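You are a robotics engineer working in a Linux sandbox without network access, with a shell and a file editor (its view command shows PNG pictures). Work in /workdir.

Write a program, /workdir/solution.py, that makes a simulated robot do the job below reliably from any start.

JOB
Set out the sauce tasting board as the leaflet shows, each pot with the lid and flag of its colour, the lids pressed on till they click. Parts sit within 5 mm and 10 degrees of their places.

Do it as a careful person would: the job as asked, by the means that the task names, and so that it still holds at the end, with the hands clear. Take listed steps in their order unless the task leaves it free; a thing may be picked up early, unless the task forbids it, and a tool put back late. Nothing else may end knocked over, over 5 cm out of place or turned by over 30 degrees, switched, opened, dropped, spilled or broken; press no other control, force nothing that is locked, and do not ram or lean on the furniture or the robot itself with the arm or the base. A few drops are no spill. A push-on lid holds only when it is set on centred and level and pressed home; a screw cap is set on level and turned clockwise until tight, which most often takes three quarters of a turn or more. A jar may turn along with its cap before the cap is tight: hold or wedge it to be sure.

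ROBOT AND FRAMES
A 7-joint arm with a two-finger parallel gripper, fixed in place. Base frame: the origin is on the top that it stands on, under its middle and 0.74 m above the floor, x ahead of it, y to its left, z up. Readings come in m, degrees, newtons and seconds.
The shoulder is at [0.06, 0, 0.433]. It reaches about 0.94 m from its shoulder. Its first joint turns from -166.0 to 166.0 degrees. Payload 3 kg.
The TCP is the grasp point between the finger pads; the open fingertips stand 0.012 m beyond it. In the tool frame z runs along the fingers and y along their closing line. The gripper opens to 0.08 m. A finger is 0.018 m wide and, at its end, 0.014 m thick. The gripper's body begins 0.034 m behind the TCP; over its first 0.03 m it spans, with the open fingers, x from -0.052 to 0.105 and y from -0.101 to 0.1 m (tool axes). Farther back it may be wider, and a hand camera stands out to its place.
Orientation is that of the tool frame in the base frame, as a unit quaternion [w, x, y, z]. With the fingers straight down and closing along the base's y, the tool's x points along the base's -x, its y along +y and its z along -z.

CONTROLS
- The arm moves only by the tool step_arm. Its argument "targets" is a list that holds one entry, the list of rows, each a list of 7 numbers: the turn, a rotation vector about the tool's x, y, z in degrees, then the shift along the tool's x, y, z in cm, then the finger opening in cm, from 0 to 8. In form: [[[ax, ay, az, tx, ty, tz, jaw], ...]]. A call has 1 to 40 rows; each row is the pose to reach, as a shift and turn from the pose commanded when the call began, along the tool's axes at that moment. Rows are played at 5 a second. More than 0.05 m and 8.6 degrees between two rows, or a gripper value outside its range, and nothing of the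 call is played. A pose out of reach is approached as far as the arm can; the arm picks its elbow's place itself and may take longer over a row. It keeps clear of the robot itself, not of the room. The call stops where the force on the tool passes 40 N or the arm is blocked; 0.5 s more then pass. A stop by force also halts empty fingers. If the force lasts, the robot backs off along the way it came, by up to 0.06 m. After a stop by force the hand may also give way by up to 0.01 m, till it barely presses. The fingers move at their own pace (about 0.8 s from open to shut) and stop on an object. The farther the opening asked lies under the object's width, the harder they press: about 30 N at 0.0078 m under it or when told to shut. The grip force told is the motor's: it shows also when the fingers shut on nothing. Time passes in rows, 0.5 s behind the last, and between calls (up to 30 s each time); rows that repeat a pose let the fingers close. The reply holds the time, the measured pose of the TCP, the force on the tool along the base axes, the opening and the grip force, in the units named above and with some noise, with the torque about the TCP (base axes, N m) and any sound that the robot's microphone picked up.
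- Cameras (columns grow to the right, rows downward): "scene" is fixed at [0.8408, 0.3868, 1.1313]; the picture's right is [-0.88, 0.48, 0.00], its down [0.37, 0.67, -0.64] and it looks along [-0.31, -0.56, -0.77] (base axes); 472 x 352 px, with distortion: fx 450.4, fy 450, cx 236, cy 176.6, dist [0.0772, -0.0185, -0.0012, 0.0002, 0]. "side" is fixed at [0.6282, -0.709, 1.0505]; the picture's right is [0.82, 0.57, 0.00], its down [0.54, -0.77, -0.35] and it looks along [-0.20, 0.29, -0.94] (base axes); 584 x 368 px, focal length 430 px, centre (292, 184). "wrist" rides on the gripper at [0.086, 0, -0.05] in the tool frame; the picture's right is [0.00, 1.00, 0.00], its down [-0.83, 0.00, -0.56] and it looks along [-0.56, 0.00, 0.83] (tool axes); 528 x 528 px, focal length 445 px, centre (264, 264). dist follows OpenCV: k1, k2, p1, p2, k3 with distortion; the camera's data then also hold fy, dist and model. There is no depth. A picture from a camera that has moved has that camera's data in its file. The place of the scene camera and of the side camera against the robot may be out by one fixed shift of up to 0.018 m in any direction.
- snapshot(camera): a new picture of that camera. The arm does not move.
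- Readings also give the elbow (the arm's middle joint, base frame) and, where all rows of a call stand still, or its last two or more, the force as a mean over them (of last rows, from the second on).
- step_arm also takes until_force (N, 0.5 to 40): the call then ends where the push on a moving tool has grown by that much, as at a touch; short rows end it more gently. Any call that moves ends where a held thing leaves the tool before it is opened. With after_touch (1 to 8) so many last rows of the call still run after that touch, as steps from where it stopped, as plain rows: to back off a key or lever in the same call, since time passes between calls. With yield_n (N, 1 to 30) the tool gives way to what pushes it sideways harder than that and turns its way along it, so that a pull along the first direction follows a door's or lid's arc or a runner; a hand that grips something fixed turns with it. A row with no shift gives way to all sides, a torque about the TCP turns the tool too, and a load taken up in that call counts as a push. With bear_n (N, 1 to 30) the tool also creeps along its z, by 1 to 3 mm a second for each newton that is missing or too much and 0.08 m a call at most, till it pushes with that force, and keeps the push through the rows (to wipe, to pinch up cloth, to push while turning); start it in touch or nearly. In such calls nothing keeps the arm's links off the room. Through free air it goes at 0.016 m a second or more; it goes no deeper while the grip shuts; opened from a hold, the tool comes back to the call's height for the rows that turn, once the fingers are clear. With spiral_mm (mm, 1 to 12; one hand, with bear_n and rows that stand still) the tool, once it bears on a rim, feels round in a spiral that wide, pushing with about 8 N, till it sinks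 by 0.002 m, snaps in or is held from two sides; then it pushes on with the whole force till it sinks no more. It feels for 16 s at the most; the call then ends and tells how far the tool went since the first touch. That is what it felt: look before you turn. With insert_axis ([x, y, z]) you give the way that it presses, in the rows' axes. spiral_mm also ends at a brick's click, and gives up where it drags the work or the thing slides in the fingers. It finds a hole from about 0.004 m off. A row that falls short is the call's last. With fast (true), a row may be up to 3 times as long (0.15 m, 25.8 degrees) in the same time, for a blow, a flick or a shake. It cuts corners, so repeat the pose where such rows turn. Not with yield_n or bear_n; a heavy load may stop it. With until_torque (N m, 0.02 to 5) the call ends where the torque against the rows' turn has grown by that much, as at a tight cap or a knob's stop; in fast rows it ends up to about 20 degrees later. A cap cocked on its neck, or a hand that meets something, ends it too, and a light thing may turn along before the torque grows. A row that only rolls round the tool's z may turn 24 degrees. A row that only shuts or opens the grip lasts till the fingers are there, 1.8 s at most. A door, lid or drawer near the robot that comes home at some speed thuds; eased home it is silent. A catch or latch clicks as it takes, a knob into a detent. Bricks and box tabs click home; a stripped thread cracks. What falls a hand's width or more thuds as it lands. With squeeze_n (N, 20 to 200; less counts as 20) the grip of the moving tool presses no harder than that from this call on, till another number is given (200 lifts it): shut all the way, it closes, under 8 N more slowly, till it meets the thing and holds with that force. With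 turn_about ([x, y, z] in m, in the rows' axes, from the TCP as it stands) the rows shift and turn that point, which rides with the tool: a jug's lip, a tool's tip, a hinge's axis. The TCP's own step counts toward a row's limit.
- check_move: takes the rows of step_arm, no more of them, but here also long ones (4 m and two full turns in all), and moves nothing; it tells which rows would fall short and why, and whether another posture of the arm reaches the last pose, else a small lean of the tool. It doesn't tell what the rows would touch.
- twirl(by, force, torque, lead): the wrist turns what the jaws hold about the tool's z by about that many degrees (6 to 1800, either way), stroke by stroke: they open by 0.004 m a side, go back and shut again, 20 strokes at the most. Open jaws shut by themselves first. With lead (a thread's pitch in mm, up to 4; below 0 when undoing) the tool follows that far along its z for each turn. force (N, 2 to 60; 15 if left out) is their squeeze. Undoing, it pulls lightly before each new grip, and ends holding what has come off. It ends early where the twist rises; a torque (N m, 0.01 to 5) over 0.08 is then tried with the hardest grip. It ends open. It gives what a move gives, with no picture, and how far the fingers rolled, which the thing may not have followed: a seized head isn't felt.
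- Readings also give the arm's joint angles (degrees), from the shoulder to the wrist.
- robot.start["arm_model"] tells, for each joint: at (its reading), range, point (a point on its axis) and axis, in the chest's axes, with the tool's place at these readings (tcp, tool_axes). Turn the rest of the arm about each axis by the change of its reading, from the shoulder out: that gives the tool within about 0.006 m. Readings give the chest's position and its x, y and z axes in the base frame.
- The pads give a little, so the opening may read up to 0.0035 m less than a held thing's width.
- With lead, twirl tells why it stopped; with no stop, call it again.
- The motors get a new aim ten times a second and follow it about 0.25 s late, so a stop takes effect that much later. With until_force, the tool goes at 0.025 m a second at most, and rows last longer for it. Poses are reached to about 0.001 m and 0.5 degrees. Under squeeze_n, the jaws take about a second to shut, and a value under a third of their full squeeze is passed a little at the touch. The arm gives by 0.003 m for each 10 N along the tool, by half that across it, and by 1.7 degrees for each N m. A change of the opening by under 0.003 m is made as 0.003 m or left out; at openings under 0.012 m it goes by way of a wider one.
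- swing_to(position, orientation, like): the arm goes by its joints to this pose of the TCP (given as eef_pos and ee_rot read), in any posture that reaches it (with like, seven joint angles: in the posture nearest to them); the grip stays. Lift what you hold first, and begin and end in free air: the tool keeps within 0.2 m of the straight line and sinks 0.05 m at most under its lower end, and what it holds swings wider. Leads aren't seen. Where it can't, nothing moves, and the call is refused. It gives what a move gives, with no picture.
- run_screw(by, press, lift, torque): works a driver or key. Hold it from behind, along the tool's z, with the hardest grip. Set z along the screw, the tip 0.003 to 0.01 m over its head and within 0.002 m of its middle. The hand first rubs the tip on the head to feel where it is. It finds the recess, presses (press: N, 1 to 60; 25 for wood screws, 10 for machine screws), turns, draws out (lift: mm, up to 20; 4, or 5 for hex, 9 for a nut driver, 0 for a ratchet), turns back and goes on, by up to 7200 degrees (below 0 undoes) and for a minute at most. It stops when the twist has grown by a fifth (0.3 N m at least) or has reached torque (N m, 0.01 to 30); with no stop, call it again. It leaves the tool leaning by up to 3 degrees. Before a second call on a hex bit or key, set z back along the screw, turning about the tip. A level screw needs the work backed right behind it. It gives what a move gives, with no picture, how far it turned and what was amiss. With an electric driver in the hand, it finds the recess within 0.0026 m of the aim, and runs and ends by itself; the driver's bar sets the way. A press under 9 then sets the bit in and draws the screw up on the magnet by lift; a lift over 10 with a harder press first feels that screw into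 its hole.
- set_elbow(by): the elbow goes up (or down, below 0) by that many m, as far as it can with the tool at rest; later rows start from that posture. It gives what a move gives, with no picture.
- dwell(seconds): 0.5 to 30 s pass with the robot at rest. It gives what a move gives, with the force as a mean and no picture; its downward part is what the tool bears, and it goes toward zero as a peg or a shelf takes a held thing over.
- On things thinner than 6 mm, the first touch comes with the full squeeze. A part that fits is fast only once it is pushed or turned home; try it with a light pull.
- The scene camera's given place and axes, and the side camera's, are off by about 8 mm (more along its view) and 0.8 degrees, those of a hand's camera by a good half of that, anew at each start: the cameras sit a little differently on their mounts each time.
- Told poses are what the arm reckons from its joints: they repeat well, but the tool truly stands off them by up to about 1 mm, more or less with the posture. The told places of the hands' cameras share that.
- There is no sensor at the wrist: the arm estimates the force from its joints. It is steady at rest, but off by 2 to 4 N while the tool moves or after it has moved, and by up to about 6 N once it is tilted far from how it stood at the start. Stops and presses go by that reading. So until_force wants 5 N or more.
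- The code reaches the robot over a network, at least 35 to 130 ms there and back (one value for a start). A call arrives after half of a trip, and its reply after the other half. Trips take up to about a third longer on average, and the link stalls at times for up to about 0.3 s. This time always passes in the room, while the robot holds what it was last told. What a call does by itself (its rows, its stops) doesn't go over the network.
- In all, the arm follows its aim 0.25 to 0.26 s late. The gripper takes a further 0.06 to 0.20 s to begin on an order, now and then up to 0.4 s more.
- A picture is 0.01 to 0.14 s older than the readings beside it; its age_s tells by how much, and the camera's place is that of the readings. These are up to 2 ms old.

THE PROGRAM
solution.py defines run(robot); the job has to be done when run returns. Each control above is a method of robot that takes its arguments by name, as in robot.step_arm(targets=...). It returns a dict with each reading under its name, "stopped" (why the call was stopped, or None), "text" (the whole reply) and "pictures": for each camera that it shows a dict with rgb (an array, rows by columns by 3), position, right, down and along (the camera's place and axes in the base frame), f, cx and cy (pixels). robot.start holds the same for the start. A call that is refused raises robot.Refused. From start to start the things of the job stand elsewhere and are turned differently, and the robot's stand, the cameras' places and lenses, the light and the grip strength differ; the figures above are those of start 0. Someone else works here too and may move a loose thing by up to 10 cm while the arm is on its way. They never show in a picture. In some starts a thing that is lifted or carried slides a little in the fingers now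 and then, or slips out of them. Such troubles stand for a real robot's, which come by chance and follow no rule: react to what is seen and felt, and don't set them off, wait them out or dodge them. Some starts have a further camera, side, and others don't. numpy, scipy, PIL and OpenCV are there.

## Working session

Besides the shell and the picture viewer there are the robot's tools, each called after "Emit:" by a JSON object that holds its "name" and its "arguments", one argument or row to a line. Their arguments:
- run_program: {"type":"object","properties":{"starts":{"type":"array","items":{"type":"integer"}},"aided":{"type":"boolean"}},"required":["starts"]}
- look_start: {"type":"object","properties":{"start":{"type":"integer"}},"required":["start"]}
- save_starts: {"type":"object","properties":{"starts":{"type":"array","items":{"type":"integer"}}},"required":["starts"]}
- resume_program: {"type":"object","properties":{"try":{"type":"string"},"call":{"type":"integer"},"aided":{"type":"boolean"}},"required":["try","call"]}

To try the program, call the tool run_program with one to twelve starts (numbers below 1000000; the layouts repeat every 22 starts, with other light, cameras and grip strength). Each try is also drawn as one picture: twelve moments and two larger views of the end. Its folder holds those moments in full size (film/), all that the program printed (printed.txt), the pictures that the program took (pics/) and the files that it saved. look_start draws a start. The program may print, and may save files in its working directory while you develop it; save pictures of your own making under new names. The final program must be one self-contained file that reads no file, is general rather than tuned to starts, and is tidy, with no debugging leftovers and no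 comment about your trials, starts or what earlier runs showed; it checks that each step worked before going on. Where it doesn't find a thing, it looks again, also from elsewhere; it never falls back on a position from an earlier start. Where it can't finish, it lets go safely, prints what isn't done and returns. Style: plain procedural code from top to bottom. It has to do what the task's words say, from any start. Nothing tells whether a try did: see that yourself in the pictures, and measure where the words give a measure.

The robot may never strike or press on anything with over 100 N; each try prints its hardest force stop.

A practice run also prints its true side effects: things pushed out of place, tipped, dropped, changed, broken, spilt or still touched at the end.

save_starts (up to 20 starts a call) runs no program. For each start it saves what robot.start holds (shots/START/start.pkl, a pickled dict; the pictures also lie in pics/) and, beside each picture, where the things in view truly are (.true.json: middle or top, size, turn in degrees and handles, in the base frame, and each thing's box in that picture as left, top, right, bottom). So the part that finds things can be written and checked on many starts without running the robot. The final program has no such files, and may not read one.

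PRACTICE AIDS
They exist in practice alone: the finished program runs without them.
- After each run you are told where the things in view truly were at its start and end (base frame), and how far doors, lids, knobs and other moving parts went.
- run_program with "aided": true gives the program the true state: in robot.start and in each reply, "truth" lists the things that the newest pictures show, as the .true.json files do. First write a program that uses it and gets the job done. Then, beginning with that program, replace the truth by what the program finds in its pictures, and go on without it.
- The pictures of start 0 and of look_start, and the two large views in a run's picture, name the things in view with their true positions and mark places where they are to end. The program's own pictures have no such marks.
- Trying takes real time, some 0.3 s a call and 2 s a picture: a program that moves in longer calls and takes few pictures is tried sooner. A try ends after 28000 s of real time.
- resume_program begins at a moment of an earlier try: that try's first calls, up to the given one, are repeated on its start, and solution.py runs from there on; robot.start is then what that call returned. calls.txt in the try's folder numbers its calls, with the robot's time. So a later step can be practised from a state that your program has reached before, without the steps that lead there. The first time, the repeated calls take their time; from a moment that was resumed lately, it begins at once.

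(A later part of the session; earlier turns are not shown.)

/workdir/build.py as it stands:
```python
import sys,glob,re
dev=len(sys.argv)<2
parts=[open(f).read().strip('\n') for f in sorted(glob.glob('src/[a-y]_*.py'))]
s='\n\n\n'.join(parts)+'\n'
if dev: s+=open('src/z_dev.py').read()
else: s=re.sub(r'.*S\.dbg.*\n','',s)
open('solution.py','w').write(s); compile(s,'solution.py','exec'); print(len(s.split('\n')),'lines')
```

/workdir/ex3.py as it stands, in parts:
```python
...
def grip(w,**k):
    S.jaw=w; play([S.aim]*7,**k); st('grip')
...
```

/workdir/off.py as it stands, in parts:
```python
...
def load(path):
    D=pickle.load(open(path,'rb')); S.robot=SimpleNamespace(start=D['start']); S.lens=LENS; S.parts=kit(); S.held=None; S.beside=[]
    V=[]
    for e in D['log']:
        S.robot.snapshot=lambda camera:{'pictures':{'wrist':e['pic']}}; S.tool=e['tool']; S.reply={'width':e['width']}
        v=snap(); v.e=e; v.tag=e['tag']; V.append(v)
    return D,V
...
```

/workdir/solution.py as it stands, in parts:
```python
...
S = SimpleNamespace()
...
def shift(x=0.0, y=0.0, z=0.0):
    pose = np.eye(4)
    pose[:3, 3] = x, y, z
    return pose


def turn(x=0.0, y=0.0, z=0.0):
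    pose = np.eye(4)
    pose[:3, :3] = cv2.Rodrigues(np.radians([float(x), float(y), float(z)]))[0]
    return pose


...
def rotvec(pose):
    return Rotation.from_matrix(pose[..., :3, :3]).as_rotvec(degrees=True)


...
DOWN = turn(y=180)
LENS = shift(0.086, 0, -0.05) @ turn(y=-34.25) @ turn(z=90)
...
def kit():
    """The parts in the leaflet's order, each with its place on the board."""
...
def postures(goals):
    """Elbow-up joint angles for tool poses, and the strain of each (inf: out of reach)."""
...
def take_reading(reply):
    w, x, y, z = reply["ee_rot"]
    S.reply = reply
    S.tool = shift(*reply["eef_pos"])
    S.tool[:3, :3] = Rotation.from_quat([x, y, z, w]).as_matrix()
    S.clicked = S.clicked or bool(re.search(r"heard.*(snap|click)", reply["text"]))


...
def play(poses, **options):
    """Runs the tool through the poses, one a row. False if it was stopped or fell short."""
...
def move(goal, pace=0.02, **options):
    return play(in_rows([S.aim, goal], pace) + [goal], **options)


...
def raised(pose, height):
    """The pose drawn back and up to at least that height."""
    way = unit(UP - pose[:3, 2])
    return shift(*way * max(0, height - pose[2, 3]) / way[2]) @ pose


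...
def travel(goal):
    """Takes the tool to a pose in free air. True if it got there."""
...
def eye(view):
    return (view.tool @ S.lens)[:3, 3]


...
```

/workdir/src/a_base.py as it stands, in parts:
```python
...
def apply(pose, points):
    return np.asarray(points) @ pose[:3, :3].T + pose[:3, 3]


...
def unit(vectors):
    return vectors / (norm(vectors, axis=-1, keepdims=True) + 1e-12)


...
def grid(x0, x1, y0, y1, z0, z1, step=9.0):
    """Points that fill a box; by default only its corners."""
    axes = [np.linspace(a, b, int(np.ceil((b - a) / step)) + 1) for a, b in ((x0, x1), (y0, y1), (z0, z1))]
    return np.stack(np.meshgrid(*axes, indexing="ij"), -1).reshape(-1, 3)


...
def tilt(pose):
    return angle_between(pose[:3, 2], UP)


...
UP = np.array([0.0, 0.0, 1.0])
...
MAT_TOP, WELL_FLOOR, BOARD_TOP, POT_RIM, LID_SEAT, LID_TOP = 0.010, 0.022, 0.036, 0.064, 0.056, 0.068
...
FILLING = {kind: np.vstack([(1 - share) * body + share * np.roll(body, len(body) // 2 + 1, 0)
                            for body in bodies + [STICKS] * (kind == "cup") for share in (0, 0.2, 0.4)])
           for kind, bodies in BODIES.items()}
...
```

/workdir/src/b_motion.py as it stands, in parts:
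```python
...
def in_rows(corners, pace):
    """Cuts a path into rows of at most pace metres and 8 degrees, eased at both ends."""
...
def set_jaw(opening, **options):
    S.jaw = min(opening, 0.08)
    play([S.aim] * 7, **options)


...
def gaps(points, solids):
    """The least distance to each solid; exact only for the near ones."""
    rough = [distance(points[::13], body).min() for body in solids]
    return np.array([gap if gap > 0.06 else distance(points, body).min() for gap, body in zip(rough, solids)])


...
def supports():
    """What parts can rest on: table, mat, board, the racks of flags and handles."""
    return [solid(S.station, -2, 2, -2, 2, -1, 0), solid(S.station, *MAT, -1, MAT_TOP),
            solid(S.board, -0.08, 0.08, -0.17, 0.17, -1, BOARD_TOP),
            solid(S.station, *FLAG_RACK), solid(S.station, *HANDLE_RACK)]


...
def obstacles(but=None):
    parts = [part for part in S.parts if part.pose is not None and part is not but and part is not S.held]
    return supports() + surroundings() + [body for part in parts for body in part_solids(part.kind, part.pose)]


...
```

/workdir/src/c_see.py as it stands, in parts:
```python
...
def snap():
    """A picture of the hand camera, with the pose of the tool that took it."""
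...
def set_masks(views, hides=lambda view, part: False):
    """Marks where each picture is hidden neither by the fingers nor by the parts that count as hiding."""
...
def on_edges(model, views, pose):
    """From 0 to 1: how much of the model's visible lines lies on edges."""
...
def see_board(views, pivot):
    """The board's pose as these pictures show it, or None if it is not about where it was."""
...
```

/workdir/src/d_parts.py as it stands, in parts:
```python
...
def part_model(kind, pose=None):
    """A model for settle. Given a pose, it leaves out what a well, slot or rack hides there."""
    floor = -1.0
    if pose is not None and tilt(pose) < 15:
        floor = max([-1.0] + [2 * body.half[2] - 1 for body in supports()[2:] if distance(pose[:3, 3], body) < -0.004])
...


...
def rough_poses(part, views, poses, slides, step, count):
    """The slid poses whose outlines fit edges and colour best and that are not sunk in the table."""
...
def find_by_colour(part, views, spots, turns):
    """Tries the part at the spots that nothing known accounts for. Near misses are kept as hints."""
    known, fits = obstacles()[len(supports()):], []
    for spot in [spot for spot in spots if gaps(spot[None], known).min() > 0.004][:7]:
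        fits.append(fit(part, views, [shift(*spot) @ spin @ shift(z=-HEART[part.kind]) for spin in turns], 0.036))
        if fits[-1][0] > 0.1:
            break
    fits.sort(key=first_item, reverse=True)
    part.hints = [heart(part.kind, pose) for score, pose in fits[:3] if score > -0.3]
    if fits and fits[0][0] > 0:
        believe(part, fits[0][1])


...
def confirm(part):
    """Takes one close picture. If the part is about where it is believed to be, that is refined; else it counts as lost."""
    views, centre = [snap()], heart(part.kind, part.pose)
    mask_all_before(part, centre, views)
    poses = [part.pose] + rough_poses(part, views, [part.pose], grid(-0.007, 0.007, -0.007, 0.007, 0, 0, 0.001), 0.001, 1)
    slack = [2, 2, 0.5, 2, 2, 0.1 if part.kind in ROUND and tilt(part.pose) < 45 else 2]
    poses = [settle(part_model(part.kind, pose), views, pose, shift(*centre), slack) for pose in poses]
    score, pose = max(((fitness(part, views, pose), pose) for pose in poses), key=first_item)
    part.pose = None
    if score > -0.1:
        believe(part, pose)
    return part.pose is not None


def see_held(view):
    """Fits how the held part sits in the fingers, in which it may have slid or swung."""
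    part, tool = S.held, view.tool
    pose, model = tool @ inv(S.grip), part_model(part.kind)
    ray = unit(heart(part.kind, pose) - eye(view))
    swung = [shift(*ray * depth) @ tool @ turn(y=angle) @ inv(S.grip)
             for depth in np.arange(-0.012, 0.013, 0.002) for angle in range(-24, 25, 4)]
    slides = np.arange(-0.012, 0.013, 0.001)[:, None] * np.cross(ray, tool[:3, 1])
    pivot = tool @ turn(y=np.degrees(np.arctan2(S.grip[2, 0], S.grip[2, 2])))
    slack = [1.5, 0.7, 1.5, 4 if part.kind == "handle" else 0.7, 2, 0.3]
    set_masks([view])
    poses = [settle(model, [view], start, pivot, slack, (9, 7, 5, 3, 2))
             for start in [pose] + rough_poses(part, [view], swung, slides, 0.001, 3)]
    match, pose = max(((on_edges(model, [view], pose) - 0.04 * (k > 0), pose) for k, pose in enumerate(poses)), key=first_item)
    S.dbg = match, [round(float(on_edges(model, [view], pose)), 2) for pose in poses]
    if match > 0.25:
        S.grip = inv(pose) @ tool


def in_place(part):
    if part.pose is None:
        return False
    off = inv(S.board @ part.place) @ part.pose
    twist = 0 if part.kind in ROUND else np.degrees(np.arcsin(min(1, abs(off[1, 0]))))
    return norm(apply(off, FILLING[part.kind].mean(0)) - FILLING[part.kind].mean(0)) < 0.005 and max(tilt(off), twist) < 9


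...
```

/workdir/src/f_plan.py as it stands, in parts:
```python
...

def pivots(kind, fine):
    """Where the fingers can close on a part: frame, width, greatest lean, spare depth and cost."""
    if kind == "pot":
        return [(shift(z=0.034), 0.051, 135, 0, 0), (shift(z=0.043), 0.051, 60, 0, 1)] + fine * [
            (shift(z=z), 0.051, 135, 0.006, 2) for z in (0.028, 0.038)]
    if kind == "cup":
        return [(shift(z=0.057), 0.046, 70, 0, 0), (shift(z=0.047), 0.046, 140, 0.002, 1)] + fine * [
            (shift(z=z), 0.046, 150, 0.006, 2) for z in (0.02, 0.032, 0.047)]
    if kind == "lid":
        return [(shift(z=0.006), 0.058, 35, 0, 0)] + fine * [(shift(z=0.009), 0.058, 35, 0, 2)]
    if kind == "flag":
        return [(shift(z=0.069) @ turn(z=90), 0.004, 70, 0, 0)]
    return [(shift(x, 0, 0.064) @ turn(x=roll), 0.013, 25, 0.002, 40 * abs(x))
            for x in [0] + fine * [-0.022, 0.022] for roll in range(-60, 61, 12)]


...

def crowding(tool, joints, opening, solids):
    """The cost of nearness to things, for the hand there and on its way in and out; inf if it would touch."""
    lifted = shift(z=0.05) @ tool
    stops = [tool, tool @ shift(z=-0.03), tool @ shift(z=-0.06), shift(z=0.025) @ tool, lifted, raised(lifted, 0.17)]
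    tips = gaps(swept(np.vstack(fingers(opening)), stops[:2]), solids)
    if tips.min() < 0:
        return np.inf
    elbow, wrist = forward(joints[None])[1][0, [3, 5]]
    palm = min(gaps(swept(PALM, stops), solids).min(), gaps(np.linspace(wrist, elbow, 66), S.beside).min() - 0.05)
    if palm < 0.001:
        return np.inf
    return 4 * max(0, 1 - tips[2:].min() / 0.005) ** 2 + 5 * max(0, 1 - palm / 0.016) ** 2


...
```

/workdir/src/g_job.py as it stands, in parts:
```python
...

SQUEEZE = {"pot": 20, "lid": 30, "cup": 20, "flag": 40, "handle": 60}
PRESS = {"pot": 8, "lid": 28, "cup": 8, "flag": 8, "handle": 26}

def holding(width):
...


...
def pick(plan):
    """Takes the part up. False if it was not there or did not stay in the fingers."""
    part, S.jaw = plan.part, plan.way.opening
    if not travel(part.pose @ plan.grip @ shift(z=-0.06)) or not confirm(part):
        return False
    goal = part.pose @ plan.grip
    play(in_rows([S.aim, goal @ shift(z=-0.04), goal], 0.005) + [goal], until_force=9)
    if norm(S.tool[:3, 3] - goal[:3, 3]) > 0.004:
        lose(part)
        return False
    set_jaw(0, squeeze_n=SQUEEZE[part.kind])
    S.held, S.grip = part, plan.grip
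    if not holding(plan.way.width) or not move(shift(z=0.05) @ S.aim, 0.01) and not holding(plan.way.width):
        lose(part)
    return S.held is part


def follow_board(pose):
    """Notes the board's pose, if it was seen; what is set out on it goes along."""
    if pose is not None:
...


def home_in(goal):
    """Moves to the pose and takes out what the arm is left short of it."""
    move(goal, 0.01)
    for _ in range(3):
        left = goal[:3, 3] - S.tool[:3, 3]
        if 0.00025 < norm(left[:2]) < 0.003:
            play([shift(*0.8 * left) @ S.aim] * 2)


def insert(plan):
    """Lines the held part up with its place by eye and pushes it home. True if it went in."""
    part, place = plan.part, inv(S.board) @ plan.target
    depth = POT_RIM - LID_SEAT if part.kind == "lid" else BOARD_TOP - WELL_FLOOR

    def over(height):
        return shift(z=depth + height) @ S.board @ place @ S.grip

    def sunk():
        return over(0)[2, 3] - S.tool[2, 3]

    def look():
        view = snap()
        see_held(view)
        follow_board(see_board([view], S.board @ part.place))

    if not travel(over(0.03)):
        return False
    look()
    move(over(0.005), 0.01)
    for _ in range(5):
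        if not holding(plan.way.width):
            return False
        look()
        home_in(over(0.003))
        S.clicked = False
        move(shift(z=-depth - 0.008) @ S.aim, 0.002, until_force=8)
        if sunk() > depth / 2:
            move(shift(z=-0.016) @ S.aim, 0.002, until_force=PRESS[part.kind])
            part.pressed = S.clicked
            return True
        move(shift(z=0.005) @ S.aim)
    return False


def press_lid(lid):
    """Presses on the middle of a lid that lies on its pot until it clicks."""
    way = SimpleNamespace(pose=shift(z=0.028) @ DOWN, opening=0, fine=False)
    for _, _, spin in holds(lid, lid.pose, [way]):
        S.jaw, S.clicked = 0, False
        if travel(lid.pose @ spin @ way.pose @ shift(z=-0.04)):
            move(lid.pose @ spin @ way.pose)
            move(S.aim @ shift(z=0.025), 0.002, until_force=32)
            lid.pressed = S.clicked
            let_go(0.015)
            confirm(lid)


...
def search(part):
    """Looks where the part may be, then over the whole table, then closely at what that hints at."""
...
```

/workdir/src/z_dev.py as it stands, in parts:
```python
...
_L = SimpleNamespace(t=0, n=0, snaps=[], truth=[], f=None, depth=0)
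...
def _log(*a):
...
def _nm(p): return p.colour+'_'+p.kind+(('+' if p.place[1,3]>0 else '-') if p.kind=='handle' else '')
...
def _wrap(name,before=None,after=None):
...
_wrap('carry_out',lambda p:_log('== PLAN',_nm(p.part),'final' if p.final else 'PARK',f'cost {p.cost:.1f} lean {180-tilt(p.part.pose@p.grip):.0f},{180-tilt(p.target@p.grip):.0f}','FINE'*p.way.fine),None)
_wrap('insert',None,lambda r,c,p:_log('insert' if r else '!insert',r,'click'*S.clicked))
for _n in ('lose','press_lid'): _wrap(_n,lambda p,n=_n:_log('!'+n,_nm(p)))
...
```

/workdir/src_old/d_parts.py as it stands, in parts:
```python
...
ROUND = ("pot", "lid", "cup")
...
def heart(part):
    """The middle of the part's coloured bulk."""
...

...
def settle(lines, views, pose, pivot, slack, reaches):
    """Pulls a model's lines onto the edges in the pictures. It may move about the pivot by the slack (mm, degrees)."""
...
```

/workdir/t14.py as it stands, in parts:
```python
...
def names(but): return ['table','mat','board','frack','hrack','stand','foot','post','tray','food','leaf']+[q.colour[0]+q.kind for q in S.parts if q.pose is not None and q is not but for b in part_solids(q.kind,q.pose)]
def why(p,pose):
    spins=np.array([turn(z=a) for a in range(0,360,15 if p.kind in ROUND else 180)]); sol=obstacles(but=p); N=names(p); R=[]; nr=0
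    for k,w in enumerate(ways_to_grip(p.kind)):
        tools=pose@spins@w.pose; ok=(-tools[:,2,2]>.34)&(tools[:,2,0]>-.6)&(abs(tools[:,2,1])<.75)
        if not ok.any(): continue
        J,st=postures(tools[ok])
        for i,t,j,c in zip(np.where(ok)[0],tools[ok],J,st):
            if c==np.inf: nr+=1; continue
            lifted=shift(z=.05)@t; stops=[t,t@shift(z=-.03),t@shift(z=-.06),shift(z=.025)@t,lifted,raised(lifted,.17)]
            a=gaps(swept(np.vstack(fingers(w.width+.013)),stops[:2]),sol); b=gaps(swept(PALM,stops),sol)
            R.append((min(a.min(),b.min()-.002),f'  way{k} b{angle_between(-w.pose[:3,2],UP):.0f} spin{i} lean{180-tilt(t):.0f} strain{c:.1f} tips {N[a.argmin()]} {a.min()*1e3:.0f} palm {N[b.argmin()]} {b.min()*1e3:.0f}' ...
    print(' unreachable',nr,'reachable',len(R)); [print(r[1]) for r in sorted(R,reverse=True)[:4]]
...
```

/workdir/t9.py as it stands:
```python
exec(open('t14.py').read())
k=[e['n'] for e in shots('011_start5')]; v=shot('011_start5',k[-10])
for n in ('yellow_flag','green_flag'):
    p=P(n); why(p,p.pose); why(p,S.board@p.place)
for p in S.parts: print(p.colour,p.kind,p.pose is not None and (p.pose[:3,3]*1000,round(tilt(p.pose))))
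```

```bash
cd /workdir && sed -i 's/ways_to_grip(p.kind))/ways_to_grip(p.kind,fine))/; s/def why(p,pose):/def why(p,pose,fine=False):/; s/w.width+.013/w.opening/' t14.py && python3 t9.py; grep -h -B6 -E "until_force': 8" runs/011_start6/log.txt | grep -v see_ | cut -c1-100 | sed -n 1,30p
```

```text
 unreachable 0 reachable 18
  way5 b0 spin1 lean0 strain0.0 tips frack 35 palm rpot 25
  way6 b12 spin0 lean12 strain0.0 tips frack 33 palm rpot 24
  way4 b12 spin1 lean12 strain0.0 tips frack 33 palm rpot 24
  way5 b0 spin0 lean0 strain0.0 tips frack 35 palm gflag 23
 unreachable 4 reachable 14
  way6 b12 spin0 lean12 strain0.0 tips ypot -2 palm gcup 6
  way4 b12 spin1 lean12 strain0.0 tips ypot -2 palm gcup 3
  way8 b36 spin1 lean36 strain0.0 tips ypot -3 palm bhandle 6
  way2 b36 spin0 lean36 strain0.0 tips ypot -3 palm bhandle 2
 unreachable 0 reachable 18
  way4 b12 spin0 lean12 strain0.0 tips frack 33 palm yflag 32
  way6 b12 spin1 lean12 strain0.0 tips frack 33 palm yflag 28
  way5 b0 spin0 lean0 strain0.0 tips frack 35 palm yflag 26
  way7 b24 spin1 lean24 strain0.0 tips frack 32 palm ypot 25
 unreachable 6 reachable 12
  way5 b0 spin1 lean0 strain0.0 tips gpot -2 palm ocup 11
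  way5 b0 spin0 lean0 strain0.0 tips gpot -2 palm ocup 11
  way6 b12 spin0 lean12 strain0.3 tips gpot -2 palm ocup 13
  way4 b12 spin1 lean12 strain0.3 tips gpot -2 palm ocup 13
yellow pot (array([ 306.61, -479.77,   84.26]), 139)
orange pot False
red pot (array([ 303.1 , -316.76,   77.34]), 138)
green pot (array([ 307.66, -265.36,   80.07]), 139)
yellow lid False
orange lid False
red lid False
green lid False
yellow flag (array([ 440.03, -325.79,   10.  ]), 0)
orange flag (array([ 270.02, -395.64,   22.14]), 0)
red flag (array([ 269.19, -324.04,   22.51]), 0)
green flag (array([ 440.22, -393.64,   10.  ]), 0)
green cup (array([ 227.55, -431.82,   22.5 ]), 0)
orange cup (array([ 227.35, -287.7 ,   22.51]), 0)
black handle (array([ 276.19, -519.12,   21.41]), 0)
black handle False
  77.5 #44   . step_ 3  [317.5 -252.0 71.5] F [-0 -1 -2] w50.8 q [-49 30 -5 153 -44 -3 -8]  
  78.4 #45   . step_ 2  [317.5 -252.1 71.6] F [-0 -1 -2] w50.8 q [-49 30 -5 153 -44 -3 -8]  
  79.4 #46   . step_ 2  [316.7 -252.8 72.5] F [0 -1 -3] w50.8 q [-49 30 -5 153 -44 -3 -8]  
  80.3 #47   . step_ 2  [317.6 -252.2 72.3] F [-0 -0 -3] w50.8 q [-49 30 -5 153 -44 -3 -8]  
  83.1 #48   . step_ 14 {'until_force': 8} [317.8 -252.0 55.6] F [0 0 0] w50.8 q [-46 33 -8 151 -44 
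  84.3 #49   . step_ 11 {'until_force': 8} [317.5 -252.1 55.7] F [1 -0 -1] w50.8 q [-46 33 -8 151 -4
--
 110.0 #62   . step_ 5  [315.7 -395.2 75.0] F [-0 -1 -1] w49.3 q [-72 36 13 129 -36 30 -12]  
 111.5 #64   . step_ 3  [315.9 -395.6 73.7] F [-0 -0 -0] w49.3 q [-72 36 13 129 -36 30 -12]  
 112.4 #65   . step_ 2  [317.0 -395.8 72.6] F [-1 0 -0] w49.3 q [-72 36 13 129 -36 30 -12]  
 115.4 #66   . step_ 14 {'until_force': 8} [316.9 -395.8 56.0] F [0 -1 -0] w49.3 q [-71 39 12 128 -3
 116.8 #67   . step_ 11 {'until_force': 8} [317.0 -395.9 55.9] F [0 -1 -0] w49.3 q [-71 39 12 128 -3
--
 141.5 #82   . step_ 3  [316.5 -324.0 73.3] F [-0 -0 -1] w49.7 q [-61 31 3 146 -33 3 18]  
 142.5 #83   . step_ 2  [316.5 -324.0 73.3] F [-0 -0 -1] w49.7 q [-61 31 3 146 -33 3 18]  
 143.4 #84   . step_ 2  [317.0 -324.8 73.0] F [-0 0 -1] w49.7 q [-61 32 3 146 -33 3 18]  
 144.4 #85   . step_ 2  [316.7 -323.9 72.9] F [-0 -0 -1] w49.7 q [-61 32 3 146 -33 3 18]  
 147.3 #86   . step_ 14 {'until_force': 8} [316.5 -324.9 56.3] F [-0 0 -1] w49.7 q [-59 35 1 144 -33
 148.5 #87   . step_ 11 {'until_force': 8} [316.5 -324.9 56.3] F [-1 1 1] w49.7 q [-59 35 1 144 -33 
--
 184.1 #106   . step_ 3  [317.0 -467.9 72.2] F [0 0 -2] w49.9 q [-67 49 0 100 21 63 19]  
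 185.1 #107   . step_ 2  [317.0 -467.9 72.3] F [0 0 -2] w49.9 q [-67 49 0 100 21 63 19]  
 186.0 #108   . step_ 2  [316.2 -468.3 73.3] F [1 0 -2] w49.9 q [-67 49 0 100 21 64 19]  
 186.9 #109   . step_ 2  [316.7 -469.3 72.1] F [0 -0 -2] w49.9 q [-67 49 0 100 21 64 19]  
 189.9 #110   . step_ 14 {'until_force': 8} [316.8 -468.9 56.3] F [-2 -1 -1] w49.9 q [-67 52 0 99 21
 191.2 #111   . step_ 11 {'until_force': 8} [316.8 -468.9 56.2] F [-2 -2 -1] w49.9 q [-67 52 0 99 21
--
 216.7 #126   . step_ 3  [317.9 -253.2 79.9] F [0 0 0] w56.2 q [-46 28 -2 157 -14 -6 2]  
 217.7 #127   . step_ 2  [317.8 -253.2 79.8] F [0 0 0] w56.2 q [-46 28 -2 157 -14 -6 2]  
 218.6 #128   . step_ 2  [317.8 -253.2 79.8] F [0 0 0] w56.2 q [-46 28 -2 157 -14 -6 2]  
```

```bash
cd /workdir && python3 build.py && cat >> solution.py <<'E'

def _run(robot):
    S.robot, S.parts, S.held, S.jaw, S.clicked = robot, kit(), None, 0.08, False
    S.lens, S.board, S.station, S.beside = LENS, np.eye(4), np.eye(4), []
    take_reading(robot.start); S.aim=S.tool; move(raised(S.aim,.4),.04)
    rng=np.random.default_rng(int(abs(robot.start['eef_pos'][0])*1e4)); R=[]
    def err(g): return np.r_[(S.tool[:3,3]-g[:3,3])*1000,rotvec(S.tool@inv(g))]
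    for k in range(10):
        while True:
            g=shift(rng.uniform(.26,.33),rng.uniform(-.5,-.2),.2)@turn(z=rng.uniform(-180,180))@DOWN@turn(y=rng.choice([0,0,12,24]))
            if postures([g])[1][0]<.05: break
        travel(shift(z=.03)@g); r={}
        move(g,.01); r['fast']=err(g)
        for i in range(4):
            h=shift(z=-.003*(i+1))@g; move(h,.002,until_force=8); r[f'slow{i}']=err(h)
        for name,pace,opt in (('s',.002,dict(until_force=8)),('m',.005,{})):
            c=np.zeros(3)
            for i in range(3):
                move(shift(*c+[0,0,.012])@g,.01); move(shift(*c)@g,pace,**opt); r[f'{name}{i}']=e=err(g); c[:2]-=e[:2]/1000
        play([shift(a*np.cos(2.1*i),a*np.sin(2.1*i),a*(-1)**i)@g for i,a in enumerate(np.linspace(.003,0,14))]+[g]); r['dither']=err(g)
        take_reading(robot.dwell(seconds=3)); r['dwell']=err(g)
        R.append(r)
    pickle.dump(R,open('R.pkl','wb'))
E
```

```text
1281 lines
```

Emit:
{"name": "run_program", "arguments": {
  "starts": [2,5],
  "aided": true
}}

```text
start 2: the program ran to its end; ended at 384 s after 213 calls; force stops 0; side effects: none; picture: runs/012_start2/film.png
truly, at the start (base frame, m): maple sauce pot middle [0.45, -0.722, 0.031], turned -170.0 degrees; yellow flag middle [0.44, -0.326, 0.05], turned 90.0 degrees; ginger sauce pot middle [0.319, -0.687, 0.031], turned 35.0 degrees; orange flag middle [0.44, -0.462, 0.05], turned 90.0 degrees; chilli sauce pot middle [0.504, -0.574, 0.027], turned -112.0 degrees; red flag middle [0.44, -0.258, 0.05], turned 90.0 degrees; herb sauce pot middle [0.156, -0.638, 0.027], turned -173.0 degrees; green flag middle [0.44, -0.394, 0.05], turned 90.0 degrees; celery cup middle [0.24, -0.597, 0.055], turned 90.0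 degrees; carrot cup middle [0.208, -0.722, 0.055], turned -131.0 degrees; board handle middle [0.238, -0.12, 0.046], turned 90.0 degrees; board handle middle [0.238, -0.04, 0.046], turned 90.0 degrees; yellow pot lid middle [0.355, -0.123, 0.016], turned 90.0 degrees; orange pot lid middle [0.471, -0.165, 0.016], turned 145.0 degrees; red pot lid middle [0.355, -0.033, 0.016], turned 90.0 degrees; green pot lid middle [0.445, -0.001, 0.016], turned 147.0 degrees
truly, at the end (base frame, m): maple sauce pot middle [0.45, -0.722, 0.031], turned -170.0 degrees; yellow flag middle [0.44, -0.326, 0.05], turned 90.0 degrees; ginger sauce pot middle [0.319, -0.687, 0.031], turned 35.0 degrees; orange flag middle [0.44, -0.462, 0.05], turned 90.0 degrees; chilli sauce pot middle [0.504, -0.574, 0.027], turned -112.0 degrees; red flag middle [0.44, -0.258, 0.05], turned 90.0 degrees; herb sauce pot middle [0.156, -0.638, 0.027], turned -173.0 degrees; green flag middle [0.44, -0.394, 0.05], turned 90.0 degrees; celery cup middle [0.24, -0.597, 0.055], turned 90.0 degrees; carrot cup middle [0.208, -0.722, 0.055], turned -131.0 degrees; board handle middle [0.238, -0.12, 0.046], turned 90.0 degrees; board handle middle [0.238, -0.04, 0.046], turned 90.0 degrees; yellow pot lid middle [0.355, -0.123, 0.016], turned 90.0 degrees; orange pot lid middle [0.471, -0.165, 0.016], turned 145.0 degrees; red pot lid middle [0.355, -0.033, 0.016], turned 90.0 degrees; green pot lid middle [0.445, -0.001, 0.016], turned 147.0 degrees

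start 5: the program ran to its end; ended at 394 s after 216 calls; force stops 0; side effects: none; picture: runs/012_start5/film.png
truly, at the start (base frame, m): maple sauce pot middle [0.486, -0.728, 0.031], turned 82.0 degrees; yellow flag middle [0.44, -0.326, 0.05], turned 90.0 degrees; ginger sauce pot middle [0.485, -0.568, 0.031], turned 146.0 degrees; orange flag middle [0.44, -0.462, 0.05], turned 90.0 degrees; chilli sauce pot middle [0.489, -0.273, 0.031], turned 175.0 degrees; red flag middle [0.44, -0.258, 0.05], turned 90.0 degrees; herb sauce pot middle [0.395, -0.499, 0.031], turned -2.0 degrees; green flag middle [0.44, -0.394, 0.05], turned 90.0 degrees; celery cup middle [0.334, -0.591, 0.055], turned -46.0 degrees; carrot cup middle [0.26, -0.708, 0.055], turned -35.0 degrees; board handle middle [0.238, -0.12, 0.046], turned 90.0 degrees; board handle middle [0.238, -0.04, 0.046], turned 90.0 degrees; yellow pot lid middle [0.355, -0.123, 0.016], turned 90.0 degrees; orange pot lid middle [0.457, -0.182, 0.016], turned -119.0 degrees; red pot lid middle [0.31, 0.031, 0.013], turned 30.0 degrees; green pot lid middle [0.493, 0.007, 0.012], turned -74.0 degrees
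truly, at the end (base frame, m): maple sauce pot middle [0.486, -0.728, 0.031], turned 82.0 degrees; yellow flag middle [0.44, -0.326, 0.05], turned 90.0 degrees; ginger sauce pot middle [0.485, -0.568, 0.031], turned 146.0 degrees; orange flag middle [0.44, -0.462, 0.05], turned 90.0 degrees; chilli sauce pot middle [0.489, -0.273, 0.031], turned 175.0 degrees; red flag middle [0.44, -0.258, 0.05], turned 90.0 degrees; herb sauce pot middle [0.395, -0.499, 0.031], turned -2.0 degrees; green flag middle [0.44, -0.394, 0.05], turned 90.0 degrees; celery cup middle [0.334, -0.591, 0.055], turned -46.0 degrees; carrot cup middle [0.26, -0.708, 0.055], turned -35.0 degrees; board handle middle [0.238, -0.12, 0.046], turned 90.0 degrees; board handle middle [0.238, -0.04, 0.046], turned 90.0 degrees; yellow pot lid middle [0.355, -0.123, 0.016], turned 90.0 degrees; orange pot lid middle [0.457, -0.182, 0.016], turned -119.0 degrees; red pot lid middle [0.31, 0.031, 0.013], turned 30.0 degrees; green pot lid middle [0.493, 0.007, 0.012], turned -74.0 degrees
```

```bash
cd /workdir && python3 - <<'E'
import pickle,numpy as np,glob
np.set_printoptions(suppress=True,precision=2,linewidth=200)
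R=sum((pickle.load(open(f,'rb')) for f in glob.glob('runs/012*/R.pkl')),[])
for k in R[0]:
    e=np.array([r[k] for r in R]); print(k,'rms',np.sqrt((e**2).mean(0)),'max xy',np.hypot(e[:,0],e[:,1]).max().round(2))
for r in R[:5]: print(np.array([r[k][:2] for k in r]).T)
E
```

```text
fast rms [0.38 0.47 0.46 0.14 0.18 0.18] max xy 0.96
slow0 rms [0.43 0.45 0.47 0.15 0.19 0.17] max xy 1.08
slow1 rms [0.44 0.43 0.45 0.15 0.19 0.18] max xy 0.88
slow2 rms [0.47 0.46 0.51 0.15 0.18 0.18] max xy 1.03
slow3 rms [0.46 0.5  0.46 0.15 0.19 0.17] max xy 1.17
s0 rms [0.46 0.43 0.48 0.15 0.18 0.19] max xy 1.18
s1 rms [0.35 0.25 0.53 0.15 0.19 0.18] max xy 0.96
s2 rms [0.27 0.28 0.53 0.15 0.18 0.19] max xy 0.9
m0 rms [0.36 0.37 0.58 0.15 0.19 0.18] max xy 0.89
m1 rms [0.38 0.25 0.54 0.15 0.18 0.19] max xy 0.95
m2 rms [0.33 0.31 0.46 0.15 0.18 0.19] max xy 0.84
dither rms [0.57 0.49 0.45 0.15 0.19 0.17] max xy 1.37
dwell rms [0.56 0.49 0.47 0.15 0.19 0.17] max xy 1.27
[[ 0.16  0.26  0.36  0.26 -0.04  0.06  0.06 -0.04  0.06  0.06  0.06 -0.34 -0.34]
 [ 0.37  0.27  0.27  0.27 -0.03 -0.23 -0.03 -0.03  0.27 -0.13 -0.13 -0.43 -0.43]]
[[ 0.23  0.13  0.63  0.63  0.53  0.23  0.13  0.43  0.43 -0.47  0.43  0.33  0.33]
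 [-0.24  0.06  0.26 -0.24 -0.24  0.16 -0.04 -0.04 -0.14  0.16  0.16 -0.14 -0.14]]
[[-0.32 -0.42 -0.12 -0.22 -0.22 -0.02 -0.02 -0.12  0.08 -0.32 -0.02 -0.22 -0.22]
 [-0.01 -0.11  0.19  0.19  0.19  0.59 -0.21  0.29  0.29  0.19 -0.01  0.39  0.39]]
[[-0.31 -0.31 -0.41 -0.71 -0.51 -0.31  0.09 -0.01  0.09 -0.51  0.39 -0.11 -0.11]
 [-0.2  -0.2  -0.2  -0.1  -0.2  -0.   -0.   -0.1   0.4  -0.1  -0.7  -0.6  -0.6 ]]
[[-0.31 -0.01 -0.11 -0.11 -0.31 -0.31 -0.01  0.29  0.29 -0.91  0.49 -0.61 -0.61]
 [ 0.27  0.37  0.37  0.47  0.27  0.07  0.07  0.07  0.07  0.27 -0.43 -0.23 -0.23]]
```

```bash
cd /workdir
python3 - <<'E'
p='src/g_job.py'; s=open(p).read()
a=s.index('def home_in'); b=s.index('def press_lid')
s=s[:a]+'''def insert(plan):
    """Lines the held part up with its place by eye and lowers it in; where it lands on the rim, it tries a little aside."""
    part, place = plan.part, inv(S.board) @ plan.target
    depth = POT_RIM - LID_SEAT if part.kind == "lid" else BOARD_TOP - WELL_FLOOR

    def over(height):
        return shift(z=depth + height) @ S.board @ place @ S.grip

    def look():
        view = snap()
        see_held(view)
        follow_board(see_board([view], S.board @ part.place))

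    if not travel(over(0.03)):
        return
    look()
    for x, y in ((0, 0), (0, 0), (1, 0), (-1, 0), (0, 1), (0, -1), (2, 0), (-2, 0)):
        move(over(0.007), 0.01)
        if not holding(plan.way.width):
            return
        look()
        aside = shift(*S.tool[:2, :2] @ [x / 1000, y / 1000])
        S.clicked = False
        play(in_rows([S.aim, aside @ over(0.004), aside @ over(-depth - 0.005)], 0.002), until_force=6)
        if S.tool[2, 3] < over(-depth / 2)[2, 3]:
            if part.kind == "lid":
                move(shift(z=-0.016) @ S.aim, 0.002, until_force=LID_PRESS)
            elif S.tool[2, 3] > over(0.002 - depth)[2, 3]:
                move(over(-depth - 0.003), 0.002, until_force=12)
            part.pressed = S.clicked
            return


'''+s[b:]
s=s.replace('''PRESS = {"pot": 8, "lid": 28, "cup": 8, "flag": 8, "handle": 26}''','LID_PRESS = 28').replace('until_force=32','until_force=LID_PRESS').replace('"lid": 30,','"lid": 40,')
s=s.replace('''    set_jaw(0, squeeze_n''','''    if plan.way.flat:
        move(shift(z=-0.005) @ S.aim, 0.001, until_force=5)
    set_jaw(0, squeeze_n''')
open(p,'w').write(s)

p='src/f_plan.py'; s=open(p).read()
a=s.index('def pivots'); b=s.index('def crowding')
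s=s[:a]+'''def grip_sites(kind, fine):
    """Where the fingers can close on a part, and how far the hand may lean there.

    back: the grasp point stays that far short. thin: the part's axis along which the fingertips have only that much room.
    """
    def site(pivot, width, leans, cost=0.0, back=0.0, thin=None):
        return SimpleNamespace(pivot=pivot, width=width, leans=leans, cost=cost, back=back, thin=thin)

    if kind == "pot":
        usual = [site(shift(z=0.034), 0.051, (0, 135)), site(shift(z=0.043), 0.051, (0, 60), 1)]
        further = [site(shift(z=z), 0.051, (0, 135), 2, 0.006) for z in (0.028, 0.038)]
    elif kind == "cup":
        usual = [site(shift(z=0.057), 0.046, (0, 70)), site(shift(z=0.047), 0.046, (0, 140), 1, 0.002)]
        further = [site(shift(z=z), 0.046, (0, 150), 2, 0.006) for z in (0.02, 0.032, 0.047)]
    elif kind == "lid":
        usual = [site(shift(z=0.006), 0.058, (0, 35), thin=(2, 0.0045))]
        further = [site(shift(z=0.009), 0.058, (0, 45), 2, thin=(2, 0.0045))]
    elif kind == "flag":
        usual = [site(shift(z=0.069) @ turn(z=90), 0.004, (0, 70))]
        usual += [site(shift(z=0.06), 0.035, (30, 65), 3, thin=(0, 0.001))]
        further = [site(shift(z=0.067), 0.035, (80, 100), 3, thin=(0, 0.001))]
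    else:
        usual = [site(shift(z=0.064) @ turn(x=roll), 0.013, (0, 25), 0, 0.002) for roll in range(-60, 61, 12)]
        usual += [site(shift(x, 0, 0.032) @ turn(z=90), 0.008, (36, 70), 3, thin=(1, 0.004)) for x in (-0.04, 0.04)]
        further = [site(shift(x, 0, 0.064) @ turn(x=roll), 0.013, (0, 30), 2, 0.007)
                   for x in (-0.022, 0, 0.022) for roll in range(-105, 106, 15)]
    return usual + further * fine


def ways_to_grip(kind, fine):
    """The tool at each site, leant about its closing line and drawn back until the part clears the palm."""
    ways = []
    for site in grip_sites(kind, fine):
        for lean in range(-144, 145, 6 if fine else 12):
            if not site.leans[0] <= abs(lean) <= site.leans[1]:
                continue
            pose, back = site.pivot @ DOWN @ turn(y=lean), site.back
            if site.thin:
                axis, room = site.thin
                back = 0.012 + (0.009 * abs(pose[axis, 0]) - room) / abs(pose[axis, 2])
            needed = -0.03 - apply(inv(pose), FILLING[kind])[:, 2].min()
            if needed < 0.0095:
                ways.append(SimpleNamespace(pose=pose @ shift(z=-max(back, needed)), width=site.width, cost=site.cost,
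                                            opening=site.width + (0.009 if fine and kind in ROUND else 0.013),
                                            flat=bool(site.thin) and kind != "lid", fine=fine))
    return ways


'''+s[b:]
open(p,'w').write(s)

p='src/d_parts.py'; s=open(p).read()
s=s.replace('''    """Tries the part at the spots that nothing known accounts for. Near misses are kept as hints."""
    known, fits = obstacles()[len(supports()):], []
    for spot in [spot for spot in spots if gaps(spot[None], known).min() > 0.004][:7]:
''','''    """Tries the part at the spots that nothing known accounts for, and at its place. Near misses are kept as hints."""
    known, fits = obstacles()[len(supports()):], []
    for spot in [spot for spot in spots if gaps(spot[None], known).min() > 0.004][:7] + [heart(part.kind, S.board @ part.place)]:
''')
s=s.replace('''    poses = [part.pose] + rough_poses(part, views, [part.pose], grid(-0.007, 0.007, -0.007, 0.007, 0, 0, 0.001), 0.001, 1)
    slack = [2, 2, 0.5, 2, 2, 0.1 if part.kind in ROUND and tilt(part.pose) < 45 else 2]
''','''    leant, slides = [part.pose], grid(-0.007, 0.007, -0.007, 0.007, 0, 0, 0.001)
    if part.kind not in ROUND and tilt(part.pose) < 15:
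        leant, slides = [part.pose @ turn(*lean) for lean in grid(-7, 7, -7, 7, 0, 0, 1)], slides[norm(slides, axis=1) < 0.0015]
    poses = [part.pose] + rough_poses(part, views, leant, slides, 0.001, 1)
    slack = [1.5, 1.5, 0.5, 2, 2, 0.1 if part.kind in ROUND and tilt(part.pose) < 45 else 2]
''')
a=s.index('def see_held'); b=s.index('def in_place')
s=s[:a]+'''def see_held(view):
    """Fits how the held part sits in the fingers, in which it may have slid, swung or, if it is a rod, rolled."""
    part, tool = S.held, view.tool
    pose, model = tool @ inv(S.grip), part_model(part.kind)
    ray = unit(heart(part.kind, pose) - eye(view))
    pivot = tool @ turn(y=np.degrees(np.arctan2(S.grip[2, 0], S.grip[2, 2])))
    rod = np.zeros(3) if part.kind != "handle" else UP if abs(S.grip[0, 1]) > 0.7 else np.array([1, 0, 0])
    moved = [shift(*ray * depth) @ pivot @ turn(y=swing) @ turn(*rod * roll) @ inv(pivot) @ pose
             for depth in np.arange(-0.012, 0.013, 0.002) for swing in range(-24, 25, 4)
             for roll in (range(-12, 13, 2) if rod.any() else [0])]
    slides = np.arange(-0.012, 0.013, 0.001)[:, None] * np.cross(ray, tool[:3, 1])
    slack = [1.5, 0.7, 1.5, *4 * rod + [0.7, 2, 0.3]]
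    set_masks([view])
    poses = [settle(model, [view], start, pivot, slack, (9, 7, 5, 3, 2))
             for start in [pose] + rough_poses(part, [view], moved, slides, 0.001, 3)]
    match, pose = max(((on_edges(model, [view], pose) - 0.04 * (k > 0), pose) for k, pose in enumerate(poses)), key=first_item)
    S.dbg = match, [round(float(on_edges(model, [view], pose)), 2) for pose in poses]
    if match > 0.25:
        S.grip = inv(pose) @ tool


'''+s[b:]
s=s.replace('''    return norm(apply(off, FILLING[part.kind].mean(0)) - FILLING[part.kind].mean(0)) < 0.005 and''','''    middle = UP * FILLING[part.kind][:, 2].max() / 2
    return norm(apply(off, middle) - middle) < 0.0045 and''')
open(p,'w').write(s)
p='src/z_dev.py'; s=open(p).read()
s=s.replace('''_wrap('insert',None,lambda r,c,p:_log('insert' if r else '!insert',r,'click'*S.clicked))''','''_wrap('insert',lambda p:len(_L.snaps),lambda r,c,p:_log('insert',_nm(p.part),'pecks',len(_L.snaps)-c-1,'click'*S.clicked))''')
open(p,'w').write(s)
E
cat > rep.py <<'E'
import sys,glob,re
for d in sorted(glob.glob(f'runs/{sys.argv[1]}*'),key=lambda d:int(d.split('start')[1])):
    try: L=open(d+'/log.txt').read().split('\n')
    except FileNotFoundError: continue
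    o=[]
    def nm(n): return n[0]+n.split('_')[1][0].upper()
    for l in L:
        m=re.search(r'#(\d+) +insert (\S+) pecks (\S+) ?(click)?',l)
        if m: o.append(nm(m[2])+(m[3] if m[3]!='1' else '')+('(noclick)' if 'lid' in m[2] and not m[4] else '')); continue
        m=re.search(r'#(\d+) +(!+\w+) (\S*)',l)
        if m: o.append(f"{m[2]}:{nm(m[3]) if re.match(r'(yel|ora|red|gre|bla)',m[3]) else ''}#{m[1]}"); continue
        m=re.search(r'#(\d+) .*!STOP (.*)',l)
        if m: o.append(f"[{'SLIP' if 'left the' in m[2] else m[2][:50]}#{m[1]}]"); continue
        m=re.search(r'#(\d+) .*(heard: (?!snap)\w+|out of reach)',l)
        if m: o.append(f"[{m[2]}#{m[1]}]"); continue
        m=re.search(r'#(\d+) .*PLAN (\S+) PARK',l)
        if m: o.append(f"park:{nm(m[2])}#{m[1]}"); continue
        m=re.search(r'#(\d+) .*find_parts (\d+) lost: \[(.+)\]',l)
        if m: o.append(f"lost{m[2]}:{''.join(nm(x) for x in re.findall(r'[a-z_]+',m[3]))}#{m[1]}")
    print(d.split('start')[1],'|',' '.join(o),'|',L[-2].strip(),'swings',sum(l.endswith(' swing') for l in L))
E
python3 build.py
```

```text
1295 lines
```

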